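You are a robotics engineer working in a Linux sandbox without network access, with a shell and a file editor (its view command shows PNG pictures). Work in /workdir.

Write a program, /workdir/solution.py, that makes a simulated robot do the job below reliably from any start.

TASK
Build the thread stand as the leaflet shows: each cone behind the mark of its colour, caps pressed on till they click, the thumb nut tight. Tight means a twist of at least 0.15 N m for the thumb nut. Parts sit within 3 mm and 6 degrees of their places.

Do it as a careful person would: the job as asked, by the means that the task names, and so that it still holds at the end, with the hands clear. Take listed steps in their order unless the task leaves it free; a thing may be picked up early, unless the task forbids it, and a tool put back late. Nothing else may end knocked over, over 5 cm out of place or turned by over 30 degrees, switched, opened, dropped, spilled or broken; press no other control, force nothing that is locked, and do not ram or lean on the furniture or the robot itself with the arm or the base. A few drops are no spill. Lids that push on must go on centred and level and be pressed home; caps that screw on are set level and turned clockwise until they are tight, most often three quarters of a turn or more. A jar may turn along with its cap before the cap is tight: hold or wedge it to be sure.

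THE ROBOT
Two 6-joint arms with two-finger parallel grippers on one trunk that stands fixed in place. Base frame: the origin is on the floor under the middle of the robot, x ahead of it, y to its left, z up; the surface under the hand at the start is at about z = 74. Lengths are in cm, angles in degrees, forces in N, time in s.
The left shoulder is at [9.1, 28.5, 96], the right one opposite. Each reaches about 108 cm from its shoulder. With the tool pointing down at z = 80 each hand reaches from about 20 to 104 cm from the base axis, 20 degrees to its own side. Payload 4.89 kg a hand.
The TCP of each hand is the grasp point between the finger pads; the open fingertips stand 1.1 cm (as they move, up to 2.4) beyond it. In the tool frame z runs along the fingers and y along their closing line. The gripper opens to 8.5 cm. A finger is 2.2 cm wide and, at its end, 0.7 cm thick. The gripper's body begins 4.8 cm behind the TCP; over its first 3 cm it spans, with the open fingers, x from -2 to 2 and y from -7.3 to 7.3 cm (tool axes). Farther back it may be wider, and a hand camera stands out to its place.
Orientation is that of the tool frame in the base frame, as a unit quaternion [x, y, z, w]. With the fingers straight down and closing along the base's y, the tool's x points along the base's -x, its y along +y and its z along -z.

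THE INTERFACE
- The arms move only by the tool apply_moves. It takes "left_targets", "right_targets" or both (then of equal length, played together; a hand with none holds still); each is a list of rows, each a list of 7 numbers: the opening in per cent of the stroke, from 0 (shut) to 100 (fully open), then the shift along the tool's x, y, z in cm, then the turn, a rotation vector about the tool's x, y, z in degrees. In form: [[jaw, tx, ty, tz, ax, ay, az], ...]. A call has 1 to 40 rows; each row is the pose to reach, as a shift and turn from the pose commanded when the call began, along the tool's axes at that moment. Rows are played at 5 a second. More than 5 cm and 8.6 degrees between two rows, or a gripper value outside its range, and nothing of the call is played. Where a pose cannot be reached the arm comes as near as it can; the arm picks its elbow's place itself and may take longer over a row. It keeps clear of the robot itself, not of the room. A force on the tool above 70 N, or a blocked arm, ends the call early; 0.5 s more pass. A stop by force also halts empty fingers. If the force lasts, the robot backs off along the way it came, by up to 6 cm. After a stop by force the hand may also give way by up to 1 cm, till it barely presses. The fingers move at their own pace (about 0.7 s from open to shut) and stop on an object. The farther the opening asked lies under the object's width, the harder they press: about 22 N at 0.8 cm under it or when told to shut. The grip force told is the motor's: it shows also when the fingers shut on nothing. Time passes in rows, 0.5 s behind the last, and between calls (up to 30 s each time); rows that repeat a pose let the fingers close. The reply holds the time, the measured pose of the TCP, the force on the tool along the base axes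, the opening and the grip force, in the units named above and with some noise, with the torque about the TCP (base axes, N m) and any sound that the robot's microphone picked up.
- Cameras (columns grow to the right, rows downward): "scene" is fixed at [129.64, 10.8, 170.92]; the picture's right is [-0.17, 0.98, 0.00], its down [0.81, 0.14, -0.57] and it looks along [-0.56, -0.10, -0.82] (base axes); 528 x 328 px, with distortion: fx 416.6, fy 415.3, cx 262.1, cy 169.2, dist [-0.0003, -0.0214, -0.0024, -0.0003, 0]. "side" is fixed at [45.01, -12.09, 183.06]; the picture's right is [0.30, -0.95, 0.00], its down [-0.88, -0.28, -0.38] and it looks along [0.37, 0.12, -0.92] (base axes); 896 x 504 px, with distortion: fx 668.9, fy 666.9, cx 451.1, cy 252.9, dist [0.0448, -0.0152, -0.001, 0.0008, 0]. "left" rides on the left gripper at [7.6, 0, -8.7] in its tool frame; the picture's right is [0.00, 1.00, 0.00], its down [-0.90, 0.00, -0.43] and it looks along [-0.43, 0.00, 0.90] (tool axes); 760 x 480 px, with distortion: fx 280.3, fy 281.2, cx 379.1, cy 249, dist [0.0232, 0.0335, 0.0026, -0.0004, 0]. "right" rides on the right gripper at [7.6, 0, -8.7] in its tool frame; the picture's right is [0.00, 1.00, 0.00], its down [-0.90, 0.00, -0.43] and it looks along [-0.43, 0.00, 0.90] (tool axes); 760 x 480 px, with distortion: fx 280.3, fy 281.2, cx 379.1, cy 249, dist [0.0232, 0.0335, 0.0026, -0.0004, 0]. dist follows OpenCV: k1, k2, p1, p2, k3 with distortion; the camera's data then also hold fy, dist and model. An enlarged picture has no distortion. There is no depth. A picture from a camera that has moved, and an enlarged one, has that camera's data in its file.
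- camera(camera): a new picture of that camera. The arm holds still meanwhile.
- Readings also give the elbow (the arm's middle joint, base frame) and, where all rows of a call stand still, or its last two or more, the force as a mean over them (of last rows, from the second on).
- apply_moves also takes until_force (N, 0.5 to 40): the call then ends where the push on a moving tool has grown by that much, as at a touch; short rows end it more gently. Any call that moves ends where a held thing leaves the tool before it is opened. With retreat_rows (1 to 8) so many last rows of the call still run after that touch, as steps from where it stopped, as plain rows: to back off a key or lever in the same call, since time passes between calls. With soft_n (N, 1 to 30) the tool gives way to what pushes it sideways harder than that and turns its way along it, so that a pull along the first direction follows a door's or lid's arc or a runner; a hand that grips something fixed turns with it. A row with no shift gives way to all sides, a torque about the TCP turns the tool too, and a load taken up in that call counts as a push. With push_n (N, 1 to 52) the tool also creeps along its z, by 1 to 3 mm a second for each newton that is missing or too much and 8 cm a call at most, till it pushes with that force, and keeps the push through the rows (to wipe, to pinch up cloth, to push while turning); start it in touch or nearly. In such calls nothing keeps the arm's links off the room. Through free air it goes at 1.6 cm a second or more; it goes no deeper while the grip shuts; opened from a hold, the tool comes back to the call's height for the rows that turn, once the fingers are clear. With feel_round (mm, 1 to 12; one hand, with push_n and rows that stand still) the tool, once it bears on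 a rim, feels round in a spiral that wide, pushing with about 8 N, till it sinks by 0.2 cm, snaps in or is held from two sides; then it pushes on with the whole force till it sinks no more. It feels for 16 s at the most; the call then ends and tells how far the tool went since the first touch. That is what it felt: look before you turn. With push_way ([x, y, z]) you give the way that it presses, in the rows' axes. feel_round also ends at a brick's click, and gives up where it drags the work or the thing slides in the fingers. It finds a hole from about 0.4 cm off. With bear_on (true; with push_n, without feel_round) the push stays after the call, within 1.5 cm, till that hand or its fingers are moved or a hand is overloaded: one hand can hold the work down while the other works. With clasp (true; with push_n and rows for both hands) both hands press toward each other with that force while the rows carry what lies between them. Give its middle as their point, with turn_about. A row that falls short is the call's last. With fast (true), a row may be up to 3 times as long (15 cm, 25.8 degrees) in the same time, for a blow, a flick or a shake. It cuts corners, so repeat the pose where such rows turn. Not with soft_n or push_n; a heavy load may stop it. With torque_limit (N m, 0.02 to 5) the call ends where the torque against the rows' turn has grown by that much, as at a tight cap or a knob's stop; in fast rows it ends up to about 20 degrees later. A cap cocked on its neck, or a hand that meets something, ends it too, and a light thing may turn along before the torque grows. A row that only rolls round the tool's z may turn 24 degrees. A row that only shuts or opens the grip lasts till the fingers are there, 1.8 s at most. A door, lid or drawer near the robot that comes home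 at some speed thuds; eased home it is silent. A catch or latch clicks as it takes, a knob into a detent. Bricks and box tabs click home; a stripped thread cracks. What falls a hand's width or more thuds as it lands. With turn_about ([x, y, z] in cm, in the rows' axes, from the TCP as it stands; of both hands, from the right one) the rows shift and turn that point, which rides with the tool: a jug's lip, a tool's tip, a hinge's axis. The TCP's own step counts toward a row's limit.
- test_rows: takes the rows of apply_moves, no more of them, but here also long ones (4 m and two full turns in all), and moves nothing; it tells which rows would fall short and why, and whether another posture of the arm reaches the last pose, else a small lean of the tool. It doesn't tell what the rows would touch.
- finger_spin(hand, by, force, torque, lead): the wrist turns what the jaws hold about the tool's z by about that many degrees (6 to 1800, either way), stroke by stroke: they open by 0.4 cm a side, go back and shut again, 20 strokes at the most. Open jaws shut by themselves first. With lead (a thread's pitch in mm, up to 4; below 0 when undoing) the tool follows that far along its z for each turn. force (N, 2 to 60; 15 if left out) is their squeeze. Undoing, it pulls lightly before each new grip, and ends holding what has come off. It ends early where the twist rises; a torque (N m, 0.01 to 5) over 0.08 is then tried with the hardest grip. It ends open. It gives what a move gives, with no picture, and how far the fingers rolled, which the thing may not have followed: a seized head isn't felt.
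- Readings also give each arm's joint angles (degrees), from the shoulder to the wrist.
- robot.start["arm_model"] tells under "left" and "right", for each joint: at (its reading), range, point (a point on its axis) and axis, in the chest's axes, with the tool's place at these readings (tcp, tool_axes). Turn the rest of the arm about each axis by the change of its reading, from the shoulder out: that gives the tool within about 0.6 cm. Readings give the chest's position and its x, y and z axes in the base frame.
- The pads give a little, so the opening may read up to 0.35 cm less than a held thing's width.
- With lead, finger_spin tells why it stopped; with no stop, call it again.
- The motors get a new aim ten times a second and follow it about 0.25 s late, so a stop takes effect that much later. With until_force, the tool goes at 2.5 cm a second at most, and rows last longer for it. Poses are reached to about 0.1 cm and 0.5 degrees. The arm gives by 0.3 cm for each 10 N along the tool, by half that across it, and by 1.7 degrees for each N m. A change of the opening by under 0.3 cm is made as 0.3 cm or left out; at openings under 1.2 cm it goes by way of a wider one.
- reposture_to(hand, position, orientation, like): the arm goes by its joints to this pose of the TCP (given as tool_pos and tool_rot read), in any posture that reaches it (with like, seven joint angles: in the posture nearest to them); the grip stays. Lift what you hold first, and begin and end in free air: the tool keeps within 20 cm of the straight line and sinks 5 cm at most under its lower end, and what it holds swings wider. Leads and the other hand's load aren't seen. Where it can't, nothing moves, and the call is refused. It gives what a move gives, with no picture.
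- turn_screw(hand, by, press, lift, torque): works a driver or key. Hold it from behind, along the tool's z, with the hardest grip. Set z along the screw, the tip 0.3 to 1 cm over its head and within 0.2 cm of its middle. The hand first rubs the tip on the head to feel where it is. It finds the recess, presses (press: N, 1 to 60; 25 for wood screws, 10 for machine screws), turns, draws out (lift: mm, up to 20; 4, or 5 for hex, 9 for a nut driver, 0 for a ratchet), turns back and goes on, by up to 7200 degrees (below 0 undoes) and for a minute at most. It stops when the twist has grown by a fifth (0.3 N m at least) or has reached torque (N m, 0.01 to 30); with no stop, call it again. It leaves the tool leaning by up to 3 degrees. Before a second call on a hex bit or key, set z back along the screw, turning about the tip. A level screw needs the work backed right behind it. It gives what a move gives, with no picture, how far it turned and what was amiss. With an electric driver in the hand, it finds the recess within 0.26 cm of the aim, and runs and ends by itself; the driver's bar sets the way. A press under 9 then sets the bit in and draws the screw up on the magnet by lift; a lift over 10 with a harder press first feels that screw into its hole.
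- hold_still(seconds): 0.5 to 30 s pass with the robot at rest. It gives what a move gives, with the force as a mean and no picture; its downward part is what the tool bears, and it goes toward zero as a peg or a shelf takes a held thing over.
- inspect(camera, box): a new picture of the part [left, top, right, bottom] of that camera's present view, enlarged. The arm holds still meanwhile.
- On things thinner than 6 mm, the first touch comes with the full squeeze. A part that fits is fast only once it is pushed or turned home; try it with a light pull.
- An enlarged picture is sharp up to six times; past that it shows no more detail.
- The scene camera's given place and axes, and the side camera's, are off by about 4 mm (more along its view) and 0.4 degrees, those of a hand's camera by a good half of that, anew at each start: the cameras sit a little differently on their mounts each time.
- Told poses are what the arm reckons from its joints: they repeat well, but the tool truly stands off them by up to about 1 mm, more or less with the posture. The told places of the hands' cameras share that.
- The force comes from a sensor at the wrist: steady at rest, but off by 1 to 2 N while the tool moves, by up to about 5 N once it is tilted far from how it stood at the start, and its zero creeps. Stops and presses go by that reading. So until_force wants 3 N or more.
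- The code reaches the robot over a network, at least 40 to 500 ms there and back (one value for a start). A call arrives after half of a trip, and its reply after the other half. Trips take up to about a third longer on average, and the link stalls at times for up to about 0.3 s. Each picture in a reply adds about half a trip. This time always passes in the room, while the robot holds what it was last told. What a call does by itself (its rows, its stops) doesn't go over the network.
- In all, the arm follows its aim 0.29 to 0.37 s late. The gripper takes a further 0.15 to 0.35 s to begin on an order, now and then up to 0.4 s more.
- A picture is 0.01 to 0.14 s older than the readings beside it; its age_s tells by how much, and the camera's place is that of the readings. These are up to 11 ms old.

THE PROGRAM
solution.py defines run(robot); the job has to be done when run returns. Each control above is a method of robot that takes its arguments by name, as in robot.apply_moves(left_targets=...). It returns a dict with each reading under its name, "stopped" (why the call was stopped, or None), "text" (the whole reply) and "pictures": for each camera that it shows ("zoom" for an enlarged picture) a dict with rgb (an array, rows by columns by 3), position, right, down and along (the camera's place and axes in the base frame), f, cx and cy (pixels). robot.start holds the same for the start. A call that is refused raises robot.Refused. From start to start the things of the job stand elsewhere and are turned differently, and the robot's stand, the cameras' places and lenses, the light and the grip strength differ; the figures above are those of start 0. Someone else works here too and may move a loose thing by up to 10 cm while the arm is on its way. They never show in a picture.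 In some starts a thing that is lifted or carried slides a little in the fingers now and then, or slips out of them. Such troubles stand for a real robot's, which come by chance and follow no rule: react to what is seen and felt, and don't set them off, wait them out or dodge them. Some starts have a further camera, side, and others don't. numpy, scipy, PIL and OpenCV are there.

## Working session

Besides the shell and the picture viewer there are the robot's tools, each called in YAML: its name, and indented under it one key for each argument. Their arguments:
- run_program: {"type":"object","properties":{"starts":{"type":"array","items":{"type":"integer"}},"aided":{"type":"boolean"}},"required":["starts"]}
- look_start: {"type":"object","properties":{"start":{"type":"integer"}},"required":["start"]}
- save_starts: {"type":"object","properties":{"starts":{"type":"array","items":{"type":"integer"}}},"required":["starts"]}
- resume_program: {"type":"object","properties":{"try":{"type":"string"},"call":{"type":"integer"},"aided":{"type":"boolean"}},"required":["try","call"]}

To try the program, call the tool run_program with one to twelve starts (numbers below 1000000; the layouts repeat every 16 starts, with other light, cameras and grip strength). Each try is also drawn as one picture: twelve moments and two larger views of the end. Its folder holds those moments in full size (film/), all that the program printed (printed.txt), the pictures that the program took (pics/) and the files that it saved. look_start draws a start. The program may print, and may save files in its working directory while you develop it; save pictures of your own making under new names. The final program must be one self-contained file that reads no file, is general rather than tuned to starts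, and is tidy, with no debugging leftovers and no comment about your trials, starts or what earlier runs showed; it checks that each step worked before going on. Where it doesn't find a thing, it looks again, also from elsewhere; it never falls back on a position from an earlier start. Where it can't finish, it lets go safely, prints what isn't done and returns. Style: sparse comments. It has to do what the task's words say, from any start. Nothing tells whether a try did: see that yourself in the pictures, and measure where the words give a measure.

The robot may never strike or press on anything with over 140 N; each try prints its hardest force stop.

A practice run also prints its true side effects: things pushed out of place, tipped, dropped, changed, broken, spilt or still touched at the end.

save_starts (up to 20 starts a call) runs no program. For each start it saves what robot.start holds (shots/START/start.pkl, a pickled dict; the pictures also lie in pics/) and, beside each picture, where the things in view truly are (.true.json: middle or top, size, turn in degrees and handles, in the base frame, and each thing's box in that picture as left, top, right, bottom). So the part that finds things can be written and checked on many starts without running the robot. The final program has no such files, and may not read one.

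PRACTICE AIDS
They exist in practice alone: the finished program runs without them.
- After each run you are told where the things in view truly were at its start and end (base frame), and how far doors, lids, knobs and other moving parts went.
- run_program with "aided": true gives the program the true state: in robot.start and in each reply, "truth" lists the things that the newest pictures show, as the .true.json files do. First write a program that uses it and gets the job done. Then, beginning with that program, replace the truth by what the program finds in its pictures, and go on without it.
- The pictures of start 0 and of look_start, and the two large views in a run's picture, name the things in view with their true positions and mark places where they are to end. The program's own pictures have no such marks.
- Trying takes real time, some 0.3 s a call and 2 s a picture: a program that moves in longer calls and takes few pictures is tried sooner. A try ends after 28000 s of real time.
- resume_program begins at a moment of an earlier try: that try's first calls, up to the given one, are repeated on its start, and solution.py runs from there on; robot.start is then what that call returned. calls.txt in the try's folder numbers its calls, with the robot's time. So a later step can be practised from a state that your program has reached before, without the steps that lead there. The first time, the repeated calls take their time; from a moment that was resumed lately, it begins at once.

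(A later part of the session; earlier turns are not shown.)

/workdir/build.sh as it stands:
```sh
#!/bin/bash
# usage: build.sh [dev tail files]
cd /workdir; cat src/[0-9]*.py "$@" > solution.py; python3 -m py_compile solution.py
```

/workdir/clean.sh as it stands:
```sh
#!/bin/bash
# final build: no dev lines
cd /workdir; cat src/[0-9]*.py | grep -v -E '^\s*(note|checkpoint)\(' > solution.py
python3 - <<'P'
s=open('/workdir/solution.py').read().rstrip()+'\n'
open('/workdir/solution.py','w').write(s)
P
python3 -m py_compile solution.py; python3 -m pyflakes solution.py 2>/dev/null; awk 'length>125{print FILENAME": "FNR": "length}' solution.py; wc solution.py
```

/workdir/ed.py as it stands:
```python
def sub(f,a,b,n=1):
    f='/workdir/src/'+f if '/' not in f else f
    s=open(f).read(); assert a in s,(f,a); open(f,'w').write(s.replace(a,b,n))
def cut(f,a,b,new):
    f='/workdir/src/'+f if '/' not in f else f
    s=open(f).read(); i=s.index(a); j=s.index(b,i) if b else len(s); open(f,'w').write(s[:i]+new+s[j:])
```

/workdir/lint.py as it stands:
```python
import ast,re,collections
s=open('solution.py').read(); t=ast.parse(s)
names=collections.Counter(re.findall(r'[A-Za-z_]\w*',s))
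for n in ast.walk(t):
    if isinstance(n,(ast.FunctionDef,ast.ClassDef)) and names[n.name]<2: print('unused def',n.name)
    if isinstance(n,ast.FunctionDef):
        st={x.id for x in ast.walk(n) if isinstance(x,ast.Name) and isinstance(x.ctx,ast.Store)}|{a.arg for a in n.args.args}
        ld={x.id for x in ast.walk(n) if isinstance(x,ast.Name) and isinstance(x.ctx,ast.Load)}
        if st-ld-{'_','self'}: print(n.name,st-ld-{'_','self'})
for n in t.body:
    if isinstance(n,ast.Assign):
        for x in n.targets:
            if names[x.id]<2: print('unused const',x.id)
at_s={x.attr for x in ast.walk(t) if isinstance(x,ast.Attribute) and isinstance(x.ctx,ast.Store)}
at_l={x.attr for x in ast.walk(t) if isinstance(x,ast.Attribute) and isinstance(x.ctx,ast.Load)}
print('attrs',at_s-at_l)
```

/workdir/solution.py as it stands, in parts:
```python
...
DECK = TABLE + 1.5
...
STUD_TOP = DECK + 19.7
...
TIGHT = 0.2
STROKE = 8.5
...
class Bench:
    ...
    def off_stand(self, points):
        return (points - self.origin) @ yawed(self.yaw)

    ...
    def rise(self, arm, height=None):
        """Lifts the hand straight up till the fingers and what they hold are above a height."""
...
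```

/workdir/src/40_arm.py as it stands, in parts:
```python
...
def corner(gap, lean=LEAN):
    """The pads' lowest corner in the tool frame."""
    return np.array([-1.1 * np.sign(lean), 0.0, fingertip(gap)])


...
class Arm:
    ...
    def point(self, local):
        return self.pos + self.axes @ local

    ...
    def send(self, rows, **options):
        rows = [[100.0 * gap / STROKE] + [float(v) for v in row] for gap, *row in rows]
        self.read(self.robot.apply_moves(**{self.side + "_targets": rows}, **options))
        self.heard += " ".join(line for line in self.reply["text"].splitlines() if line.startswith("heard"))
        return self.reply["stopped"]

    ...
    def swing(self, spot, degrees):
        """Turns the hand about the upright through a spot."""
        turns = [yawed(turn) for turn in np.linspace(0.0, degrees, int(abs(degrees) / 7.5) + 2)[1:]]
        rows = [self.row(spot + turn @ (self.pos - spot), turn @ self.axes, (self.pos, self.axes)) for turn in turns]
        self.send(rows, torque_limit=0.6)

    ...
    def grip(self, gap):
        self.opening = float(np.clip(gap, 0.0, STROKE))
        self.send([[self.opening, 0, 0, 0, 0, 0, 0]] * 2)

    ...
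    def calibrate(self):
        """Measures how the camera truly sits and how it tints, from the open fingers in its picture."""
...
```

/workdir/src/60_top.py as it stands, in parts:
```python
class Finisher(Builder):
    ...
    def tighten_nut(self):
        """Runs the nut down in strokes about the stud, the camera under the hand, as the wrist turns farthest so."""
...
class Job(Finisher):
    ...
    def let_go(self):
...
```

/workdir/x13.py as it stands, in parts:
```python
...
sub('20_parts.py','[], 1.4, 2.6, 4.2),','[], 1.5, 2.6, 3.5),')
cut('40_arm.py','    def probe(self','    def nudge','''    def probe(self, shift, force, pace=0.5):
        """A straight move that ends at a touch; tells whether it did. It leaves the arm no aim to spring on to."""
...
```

```bash
cd /workdir && cp final_candidate_3.py solution.py; d=$(ls -d runs/0* | tail -1); echo $d; sed 's/  */ /g' $d/log.txt | awk -F'|' '{print $1 "|" $2 "|" $4 "|" $6 "|" $7}' | cut -c1-330
```

```text
runs/040_start353
0 | wound [-0. -0.05 0.08] 255/-42.1 g4.22 F[ 2. 1. -0.] | swung [0.03 0.1 0. ] 133/-42.3 g2.75 F[-0. -0. -1.] | open [-0.02 0.07 0. ] 133/-42.2 g4.22 F[-1. -1. -1.] | twist 0.14 - 0.10 = 0.05 
1 | wound [-0.01 -0. 0.01] 255/-41.8 g4.22 F[2. 1. 0.] | swung [-0.02 0.02 -0.04] 140/-41.9 g2.75 F[ 0. -0. -1.] | open [-0.04 0.02 -0.03] 140/-41.9 g4.22 F[-0. -1. -1.] | twist 0.10 - 0.09 = 0.01 []
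2 | wound [-0.01 -0.03 0.07] 255/-41.9 g4.22 F[ 2. 1. -0.] | swung [0.05 0.09 0.03] 147/-42.0 g2.72 F[ 1. -0. -1.] | open [0.02 0.02 0.03] 147/-41.8 g4.19 F[-0. -1. -1.] | twist 0.13 - 0.02 = 0.10 
3 | wound [-0.05 -0.02 0.01] 255/-42.4 g4.19 F[ 2. 1. -0.] | swung [ 0.05 0.09 -0.01] 154/-42.4 g2.69 F[ 0. 1. -1.] | open [-0.03 0.02 0.02] 154/-42.2 g4.19 F[-0. -1. -1.] | twist 0.11 - 0.07 = 0.04 []
4 | wound [0.01 0.04 0.06] 255/-42.2 g4.19 F[ 2. 1. -0.] | swung [ 0.08 -0.02 -0. ] 133/-42.4 g2.75 F[ 0. -0. -1.] | open [ 0.08 -0.04 -0.01] 133/-42.3 g4.22 F[-1. -1. -1.] | twist 0.12 - 0.13 = -0.01 
5 | wound [-0.1 -0.01 -0.02] 254/-42.1 g4.22 F[ 2. 1. -0.] | swung [ 0.09 0.13 -0.01] 140/-42.0 g2.69 F[-0. 1. -1.] | open [ 0.03 0.08 -0.02] 140/-42.1 g4.19 F[-1. -0. -1.] | twist 0.13 - 0.08 = 0.05 []
6 | wound [ 0.01 -0.01 -0.01] 255/-41.5 g4.19 F[2. 1. 0.] | swung [-0.11 0.01 0.03] 147/-41.3 g2.69 F[-1. 0. -1.] | open [-0.09 -0. 0.03] 147/-41.2 g4.19 F[-1. -0. -1.] | twist 0.08 - 0.03 = 0.05 
7 | wound [-0.01 -0.07 0.03] 255/-42.1 g4.19 F[ 2. 1. -0.] | swung [-0.01 0.11 0.03] 154/-42.0 g2.69 F[ 1. 1. -1.] | open [-0.05 0.05 0.02] 154/-42.2 g4.16 F[-0. -1. -1.] | twist 0.07 - 0.04 = 0.03 []
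8 | wound [ 0.04 0.02 -0. ] 255/-42.4 g4.16 F[1. 1. 0.] | swung [ 0.05 -0.04 -0.04] 133/-42.6 g2.69 F[ 0. 0. -1.] | open [ 0.02 -0.07 -0.04] 133/-42.6 g4.19 F[-1. -0. -1.] | twist 0.12 - 0.07 = 0.05 
9 | wound [-0.07 -0.01 0.04] 255/-42.3 g4.19 F[ 2. 1. -0.] | swung [0.05 0.06 0. ] 140/-42.2 g2.75 F[-0. -1. -1.] | open [-0.01 0.07 0. ] 140/-42.4 g4.22 F[-1. -0. -1.] | twist 0.13 - 0.08 = 0.05 []
10 | wound [-0.01 -0. -0.02] 255/-41.9 g4.22 F[2. 1. 0.] | swung [ 0.01 0.02 -0.06] 147/-42.2 g2.82 F[ 0. -0. -1.] | open [ 0.02 0.02 -0.04] 147/-41.9 g4.16 F[-0. -0. -1.] | twist 0.08 - 0.04 = 0.04 
11 | wound [-0.02 0.01 0.03] 255/-42.2 g4.16 F[2. 0. 0.] | swung [ 0.01 -0.01 0. ] 154/-42.2 g2.75 F[ 1. 0. -1.] | open [ 0.03 -0.02 0.11] 154/-42.2 g4.16 F[-0. -0. -1.] | twist 0.06 - 0.03 = 0.03 []
12 | wound [-0.06 -0.07 -0.04] 255/-41.9 g4.16 F[2. 1. 0.] | swung [ 0.04 0.13 -0.05] 133/-41.5 g2.69 F[-1. 0. -1.] | open [ 0.02 0.11 -0.05] 133/-41.5 g4.19 F[-1. -1. -1.] | twist 0.15 - 0.12 = 0.03 
13 | wound [-0.01 -0.08 -0.02] 255/-42.2 g4.19 F[ 2. 1. -0.] | swung [ 0.06 0.1 -0.01] 140/-42.0 g2.82 F[ 0. 0. -1.] | open [ 0.04 0.1 -0.01] 140/-41.9 g4.19 F[-1. -0. -1.] | twist 0.07 - 0.09 = -0.02 []
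14 | wound [-0.05 -0.04 -0.03] 255/-41.9 g4.19 F[2. 1. 0.] | swung [-0.01 0.15 -0.06] 147/-42.1 g2.82 F[ 1. 1. -1.] | open [ 0.02 0.05 -0.02] 147/-42.1 g4.19 F[-0. -0. -1.] | twist 0.08 - 0.02 = 0.05 
15 | wound [-0.06 0.01 0.01] 255/-41.9 g4.19 F[ 2. 1. -0.] | swung [ 0.05 0.03 -0. ] 154/-42.0 g2.82 F[ 0. 0. -0.] | open [0.06 0.03 0. ] 154/-42.4 g4.19 F[-0. -0. -1.] | twist 0.09 - 0.04 = 0.04 []
16 | wound [-0.08 -0.03 0. ] 255/-42.1 g4.19 F[2. 1. 0.] | swung [ 0.09 0.16 -0.01] 133/-42.2 g2.75 F[ 0. 0. -0.] | open [ 0.03 0.08 -0.03] 133/-42.1 g4.16 F[-1. -0. -1.] | twist 0.15 - 0.07 = 0.08 
17 | wound [-0.02 -0. 0.05] 255/-41.7 g4.16 F[ 2. 1. -0.] | swung [0.06 0.07 0.04] 140/-41.7 g2.75 F[ 0. -0. -1.] | open [0.07 0.08 0.04] 140/-41.7 g4.29 F[-1. -1. -1.] | twist 0.10 - 0.11 = -0.00 []
18 | wound [-0.08 -0.04 0.02] 255/-41.9 g4.29 F[ 2. 1. -0.] | swung [-0.03 0.14 0.01] 147/-41.9 g2.69 F[ 1. 0. -1.] | open [-0.07 0.15 0.01] 147/-41.7 g4.19 F[-0. -1. -1.] | twist 0.11 - 0.07 = 0.05 
19 | wound [-0.03 -0.04 0.05] 254/-42.1 g4.19 F[ 2. 1. -0.] | swung [0.08 0. 0.01] 181/-42.2 g2.69 F[ 1. -1. -0.] STOP stopped in row 11 (right hand): the torque grew by the amount asked; t | open [0.08 0.01 0.01] 181/-42.2 g4.19 F[-0. -0. -1.] | twist 0.03 - -0.02 = 0.05 []
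20 | wound [-0.05 -0.01 0.1 ] 255/-42.0 g4.19 F[2. 1. 0.] | swung [ 0.31 -0.07 0.9 ] 144/-42.6 g0.0 F[ 4. -2. 1.] STOP stopped in row 16 (right hand): the held thing left the tool; the comm | open [ 0.31 -0.09 0.91] 144/-42.7 g4.16 F[-1. -1. -1.] | twist 0.07 - 0.08 = -0.01 
21 | wound [-0.1 0.02 -0.04] 255/-42.2 g4.16 F[ 2. 2. -0.] | swung [0.2 0.15 0.13] 196/-42.5 g2.72 F[4. 0. 0.] STOP stopped in row 10 (right hand): the torque grew by the amount asked; t | open [0.2 0.11 0.15] 196/-42.6 g4.22 F[ 1. 0. -1.] | twist -0.14 - -0.06 = -0.08 []
22 | wound [-0.07 -0.05 0.03] 255/-41.8 g4.22 F[ 2. 1. -0.] | swung [ 0.1 -0.08 -0.01] 192/-42.3 g2.75 F[ 3. -1. -1.] STOP stopped in row 11 (right hand): the torque grew by the amount asked; t | open [ 0.04 -0.02 0. ] 193/-42.3 g4.22 F[ 1. 0. -1.] | twist -0.14 - -0.08 = -0.06 
23 | wound [-0.08 -0.02 0.06] 255/-42.0 g4.22 F[ 2. 1. -0.] | swung [0.28 0.04 0.15] 193/-42.4 g2.72 F[ 4. -2. -0.] STOP stopped in row 11 (right hand): the torque grew by the amount asked; t | open [0.14 0.11 0.18] 193/-42.5 g4.19 F[ 1. 0. -1.] | twist -0.01 - -0.05 = 0.04 []
24 | wound [ 0. -0.11 0.04] 255/-41.6 g4.19 F[ 2. 1. -0.] | swung [ 0.09 -0.02 0.05] 193/-42.0 g2.75 F[ 3. -1. -0.] STOP stopped in row 11 (right hand): the torque grew by the amount asked; t | open [ 0.11 -0.03 0.05] 193/-42.1 g4.22 F[ 0. -0. -1.] | twist -0.11 - -0.04 = -0.07 
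25 | wound [-0.04 0. 0.06] 255/-41.9 g4.22 F[ 2. 1. -0.] | swung [ 0.12 -0.02 0.07] 190/-41.9 g2.75 F[ 3. -1. -1.] STOP stopped in row 11 (right hand): the torque grew by the amount asked; t | open [ 0.11 -0.03 0.07] 191/-42.0 g4.22 F[ 0. 0. -1.] | twist -0.19 - -0.06 = -0.13 []
26 | wound [-0.05 -0.03 0.06] 255/-41.7 g4.22 F[ 2. 1. -0.] | swung [0.19 0.12 0.08] 158/-41.8 g2.72 F[ 1. -1. -0.] STOP stopped in row 15 (right hand): the torque grew by the amount asked; t | open [0.16 0.06 0.07] 159/-41.4 g4.19 F[-0. -1. -1.] | twist 0.02 - 0.01 = 0.01 
27 | wound [-0.04 -0.07 0.06] 255/-42.0 g4.19 F[ 2. 1. -0.] | swung [0.09 0.03 0.05] 190/-42.2 g2.75 F[ 3. -1. -1.] STOP stopped in row 11 (right hand): the torque grew by the amount asked; t | open [ 0.03 -0.05 0.08] 191/-42.2 g4.22 F[ 0. -0. -1.] | twist -0.17 - -0.05 = -0.12 []
28 | wound [-0.06 0.04 0.05] 255/-42.1 g4.22 F[1. 1. 0.] | swung [0.32 0.11 0.14] 190/-42.7 g2.72 F[ 4. -0. -1.] STOP stopped in row 11 (right hand): the torque grew by the amount asked; t | open [0.28 0.04 0.09] 190/-42.8 g4.19 F[ 0. 0. -1.] | twist -0.03 - -0.04 = 0.01 
29 | wound [-0.1 0.02 0.09] 255/-41.7 g4.19 F[ 2. 1. -0.] | swung [0.26 0.11 0.17] 189/-41.9 g2.72 F[ 4. -1. -1.] STOP stopped in row 11 (right hand): the torque grew by the amount asked; t | open [0.22 0.05 0.14] 190/-42.1 g4.19 F[ 0. -0. -0.] | twist -0.06 - -0.04 = -0.02 []
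30 | wound [-0.12 -0.09 0.12] 255/-41.5 g4.19 F[2. 1. 0.] | swung [0.09 0.13 0.08] 188/-42.0 g2.75 F[ 2. -1. -1.] STOP stopped in row 11 (right hand): the torque grew by the amount asked; t | open [0.08 0.09 0.08] 188/-42.0 g4.22 F[ 0. -0. -1.] | twist -0.19 - -0.05 = -0.14 
31 | wound [-0.04 -0.06 0.08] 255/-42.0 g4.22 F[ 2. 1. -0.] | swung [0.07 0.08 0.05] 188/-42.5 g2.75 F[ 2. -1. -1.] STOP stopped in row 11 (right hand): the torque grew by the amount asked; t | open [0.11 0.01 0.06] 189/-42.5 g4.22 F[ 0. -0. -1.] | twist -0.12 - -0.02 = -0.10 []
32 | wound [-0.1 0.01 0.12] 255/-41.7 g4.22 F[2. 1. 0.] | swung [0.15 0.14 0.21] 188/-42.3 g2.72 F[ 4. -1. -1.] STOP stopped in row 11 (right hand): the torque grew by the amount asked; t | open [0.11 0.11 0.18] 189/-42.4 g4.19 F[ 0. 0. -1.] | twist -0.02 - -0.06 = 0.04 
33 | wound [-0.11 -0.12 0.04] 255/-41.7 g4.19 F[ 2. 1. -1.] | swung [0.12 0.13 0.04] 155/-41.8 g2.72 F[ 1. -1. 0.] STOP stopped in row 16 (right hand): the torque grew by the amount asked; t | open [0.15 0.15 0.05] 156/-41.7 g4.19 F[-0. -1. -1.] | twist 0.00 - 0.06 = -0.06 []
34 | wound [ 0. -0.03 -0. ] 255/-41.8 g4.19 F[ 2. 0. -0.] | swung [ 0.03 -0.01 0.01] 220/-42.2 g2.75 F[ 2. -0. -0.] STOP stopped in row 7 (right hand): the torque grew by the amount asked; th | open [ 0.05 -0.08 -0.01] 220/-42.2 g4.16 F[ 1. 1. -1.] | twist -0.07 - -0.05 = -0.03 
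35 | wound [-0.04 -0.02 0.07] 255/-42.0 g4.16 F[ 2. 1. -0.] | swung [0.36 0.1 0.98] 160/-43.1 g0.0 F[ 4. -0. 1.] STOP stopped in row 14 (right hand): the held thing left the tool; the comm | open [0.35 0.1 0.97] 160/-43.1 g4.22 F[-0. -0. -1.] | twist 0.04 - -0.01 = 0.05 []
```

```bash
cd /workdir; python3 - <<'P'
import glob,re
for d in sorted(glob.glob('runs/03[3456]_*')):
    s=''.join({'apply_moves':'a','hold_still':'h'}.get(l.split()[3],'p') for l in open(d+'/calls.txt') if len(l.split())>3)
    i=s.find('h')
    if i<0: print(d[-3:],'-'); continue
    s=s[i-3:]; out=''
    while True:
        m=re.match(r'a+ha+h((?:ah)*)',s) if s.startswith('aah') is False else None
        if s.startswith('aaahah'): out+='.'; s=s[6:]
        elif (m:=re.match(r'a+ha((?:ah)+)p?',s)): out+=str(len(m.group(1))//2-1); s=s[m.end():]
        else: break
    print(d[-3:],len(out),out)
P
sed -n '/def tighten_nut/,/^class Job/p' src/60_top.py | tail -34
```

```text
312 -
313 22 ........4............2
314 22 .....................9
315 21 ....................2
316 24 .......................4
317 21 ....................9
318 21 ....................6
319 23 ......................2
320 26 ................8...8....3
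321 23 ..............8..8....2
322 18 .................2
323 22 .....................2
324 23 ......................3
325 24 .........8.........8.8.3
326 21 .........8..........9
327 20 ...................2
328 22 ......8..............7
329 22 .....................2
330 22 .....................2
331 21 ....................9
332 24 ........................
333 21 ....................2
334 21 ....................2
335 23 ......................2
336 24 .8................8.....
337 22 .....................2
338 23 .............8........4
339 22 .....................2
340 25 ......8.................3
341 23 ..8...................3
342 22 .....................2
343 20 ...................6
344 21 ....................6
345 21 ....................9
346 23 ......................2
347 24 ....8..................2
348 25 ........................2
349 21 ....................3
350 21 ....................6
351 23 ......................3
352 25 ........................2
353 50 ..............8...................................
354 18 .................2
355 23 ....8.................2
356 25 ..8.....................2
357 23 ......................5
358 21 .8..................4
359 26 ................6..7.....4
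        low, high = ranges[arm][0], ranges[arm][-1]
        middle = (low + high) / 2
        self.call(arm)
        arm.opening = shape.opening
        arm.move(pose(middle, 5.0))
        if arm.probe(-5.0 * UP, 5.0):
            raise Setback("something is in the way at the nut")
        twist, turned, firm = 0.0, 0.0, 0
        for stroke in itertools.count():
            testing = twist > TIGHT / 2
            wind(middle + 20.0 if testing else high)
            rest = arm.twist(spot) if testing else None
            arm.grip(0.0)
            if abs(arm.gap - shape.width) > 0.35:
                raise Setback("the nut is not between the fingers")
            # On a tight nut the twist swells and sinks as the pads slip over its flats.
            for turn in [5.0] * 8 if testing else [high - low - 7.0 * (stroke % 4)]:
                arm.swing(spot, -turn)
                twist, turned = arm.twist(spot), turned + turn
                if testing and twist - rest > TIGHT + 0.04:
                    break
            # The sensor's zero depends on the pose, so it is read again with the fingers open.
            arm.grip(shape.opening)
            twist -= arm.twist(spot)
            note("twist", stroke, testing, twist)
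            if testing and twist > TIGHT:
                firm += 1
                if firm >= 2 and sits(arm.look_at("nut", seat), "nut", seat, 0.25):
                    return
            if firm == 6 or turned > 15 * 360.0:
                raise GiveUp("the nut does not get down tight")


class Job(Finisher):
```

```bash
cd /workdir && cp -r src src_bak8 && cat > x17.py <<'P'
from ed import *
sub('40_arm.py','''"""Turns the hand about the upright through a spot."""''','''"""Turns the hand about the upright through a spot; tells whether it stalled."""''')
sub('40_arm.py','''        self.send(rows, torque_limit=0.6)''','''        return self.send(rows, torque_limit=0.6) is not None''')
sub('60_top.py','''        twist, turned, firm = 0.0, 0.0, 0
        for stroke in itertools.count():
            testing = twist > TIGHT / 2
''','''        twist, turned, firm, stalled = 0.0, 0.0, 0, False
        for stroke in itertools.count():
            # A stalled hand gives way, so no twist is left to read then.
            testing = stalled or twist > TIGHT / 2 or (turned > 10 * 360.0 and stroke % 2)
''')
sub('60_top.py','''                arm.swing(spot, -turn)
''','''                stalled = arm.swing(spot, -turn)
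''')
sub('60_top.py','''                if testing and twist - rest > TIGHT + 0.04:''','''                if testing and (stalled or twist - rest > TIGHT + 0.04):''')
sub('60_top.py','''note("twist", stroke, testing, twist)''','''note("twist", stroke, testing, stalled, twist)''')
P
python3 x17.py && ./clean.sh && python3 lint.py && diff final_candidate_3.py solution.py; cp solution.py final_candidate_4.py
cat > diag3.py <<'P'


def note(*a): print(*(round(float(x), 2) if isinstance(x, float) else x for x in a), end="; ")
def checkpoint(*a): pass
def run(robot):
    pics = {s: robot.camera(camera=s)["pictures"][s] for s in ("left", "right")}
    class R:
        Refused = robot.Refused
        start = {"chest position": [0.0, 0.0, 96.0], **robot.start, "pictures": pics,
                 "arm_model": {"right": {"point": [[6.0, -42.0, 0.0]]}, "left": {"point": [[6.0, 42.0, 0.0]]}}}
        def __getattr__(s, k): return getattr(robot, k)
    job = Job(R()); arm = job.right; arm.opening = 4.2
    job.origin, job.yaw, job.safe_height = np.array([86.0, -5.4, DECK]), -1.0, STUD_TOP + 2.0
    job.stud = job.off_stand(arm.point(corner(2.8, -42.0)))[:2]
    job.rise(arm); arm.grip(STROKE); arm.calibrate()
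    try:
        job.tighten_nut(); print("TIGHT")
    except (GiveUp, Setback) as e:
        print("FAILED", e)
    job.let_go()
P
./build.sh diag3.py
```

```text
 1673 10662 86191 solution.py
unused def run
attrs set()
807c807
<         """Turns the hand about the upright through a spot."""
---
>         """Turns the hand about the upright through a spot; tells whether it stalled."""
810c810
<         self.send(rows, torque_limit=0.6)
---
>         return self.send(rows, torque_limit=0.6) is not None
1582c1582
<         twist, turned, firm = 0.0, 0.0, 0
---
>         twist, turned, firm, stalled = 0.0, 0.0, 0, False
1584c1584,1585
<             testing = twist > TIGHT / 2
---
>             # A stalled hand gives way, so no twist is left to read then.
>             testing = stalled or twist > TIGHT / 2 or (turned > 10 * 360.0 and stroke % 2)
1592c1593
<                 arm.swing(spot, -turn)
---
>                 stalled = arm.swing(spot, -turn)
1594c1595
<                 if testing and twist - rest > TIGHT + 0.04:
---
>                 if testing and (stalled or twist - rest > TIGHT + 0.04):
```

resume_program:
  try: "036_start353"
  call: 393

```text
start 353: the program ran to its end; ended at 1128 s after 161 calls; force stops 0; side effects: none; picture: runs/041_start353/film.png
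truly, at the start (base frame, cm): thread stand base middle [87.8, -5.4, 79.1], turned -91.0 degrees; cone cup middle [71.4, 16.6, 75.1], turned -90.0 degrees; cone holder middle [71.4, 24.5, 75.9], turned -90.0 degrees; yellow overlocker cone middle [88.9, -29.2, 77.9], turned -92.0 degrees; cone cup middle [81.0, 24.5, 75.1], turned -90.0 degrees; cone holder middle [81.0, 16.6, 75.9], turned -90.0 degrees; red overlocker cone middle [90.6, 16.6, 77.9], turned -90.0 degrees; cone cup middle [69.7, -28.6, 75.1], turned -92.0 degrees; cone holder middle [79.3, -28.9, 75.9], turned -92.0 degrees; green overlocker cone middle [88.4, -45.0, 77.9], turned -92.0 degrees; cone cup middle [79.1, -36.8, 75.1], turned -92.0 degrees; cone holder middle [69.5, -36.5, 75.9], turned -92.0 degrees; blue overlocker cone middle [90.6, 32.4, 77.9], turned -90.0 degrees; square mast middle [67.9, -5.9, 75.0], turned 38.0 degrees; thread guide middle [73.5, -6.0, 75.1], turned 90.0 degrees; cone cap middle [81.0, 32.4, 75.4], turned -90.0 degrees
truly, at the end (base frame, cm): thread stand base middle [87.8, -5.4, 79.1], turned -91.0 degrees; cone cup middle [86.2, -1.5, 76.2], turned -86.0 degrees; yellow overlocker cone middle [86.3, 6.3, 79.4], turned -68.0 degrees; cone cup middle [86.3, 6.3, 76.2], turned -103.0 degrees; red overlocker cone middle [86.3, -1.5, 79.4], turned -102.0 degrees; cone cup middle [86.1, -9.3, 76.2], turned -80.0 degrees; green overlocker cone middle [86.1, -9.4, 79.4], turned -64.0 degrees; cone cup middle [86.0, -17.1, 76.2], turned -80.0 degrees; blue overlocker cone middle [86.0, -17.1, 79.4], turned -122.0 degrees; square mast middle [92.0, -5.5, 85.3], turned -1.0 degrees; thread guide middle [88.6, -5.4, 93.1], turned -92.0 degrees; cone cap middle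 [86.3, 6.3, 83.9], turned -106.0 degrees; cone cap middle [86.2, -1.5, 83.9], turned -108.0 degrees; cone cap middle [86.0, -17.1, 83.9], turned -73.0 degrees; cone cap middle [86.1, -9.3, 83.9], turned -72.0 degrees; thumb nut middle [91.8, -5.5, 94.7], turned -132.0 degrees
twist 0 False False 0.04; twist 1 False False 0.05; twist 2 False False 0.01; twist 3 False False 0.06; twist 4 False False 0.01; twist 5 False False 0.04; twist 6 False False -0.03; twist 7 False False 0.08; twist 8 False False 0.05; twist 9 False False 0.06; twist 10 False False 0.06; twist 11 False False 0.02; twist 12 False False 0.04; twist 13 False False 0.06; twist 14 False False 0.07; twist 15 False False 0.06; twist 16 False False 0.04; twist 17 False False 0.07; twist 18 False False -0.0; twist 19 False True 0.09; twist 20 True False 0.27; twist 21 True False 0.26; sits nut [ 0.13276925 -0.10937693  0.00367808] 0.56; TIGHT
```

```bash
cd /workdir && cp final_candidate_4.py solution.py && md5sum solution.py
```

```text
c45f68c2a9b816bf8d1ecf0dab8337dc  solution.py
```

```bash
cd /workdir; cmp solution.py final_candidate_4.py && echo clean
```

```text
clean
```

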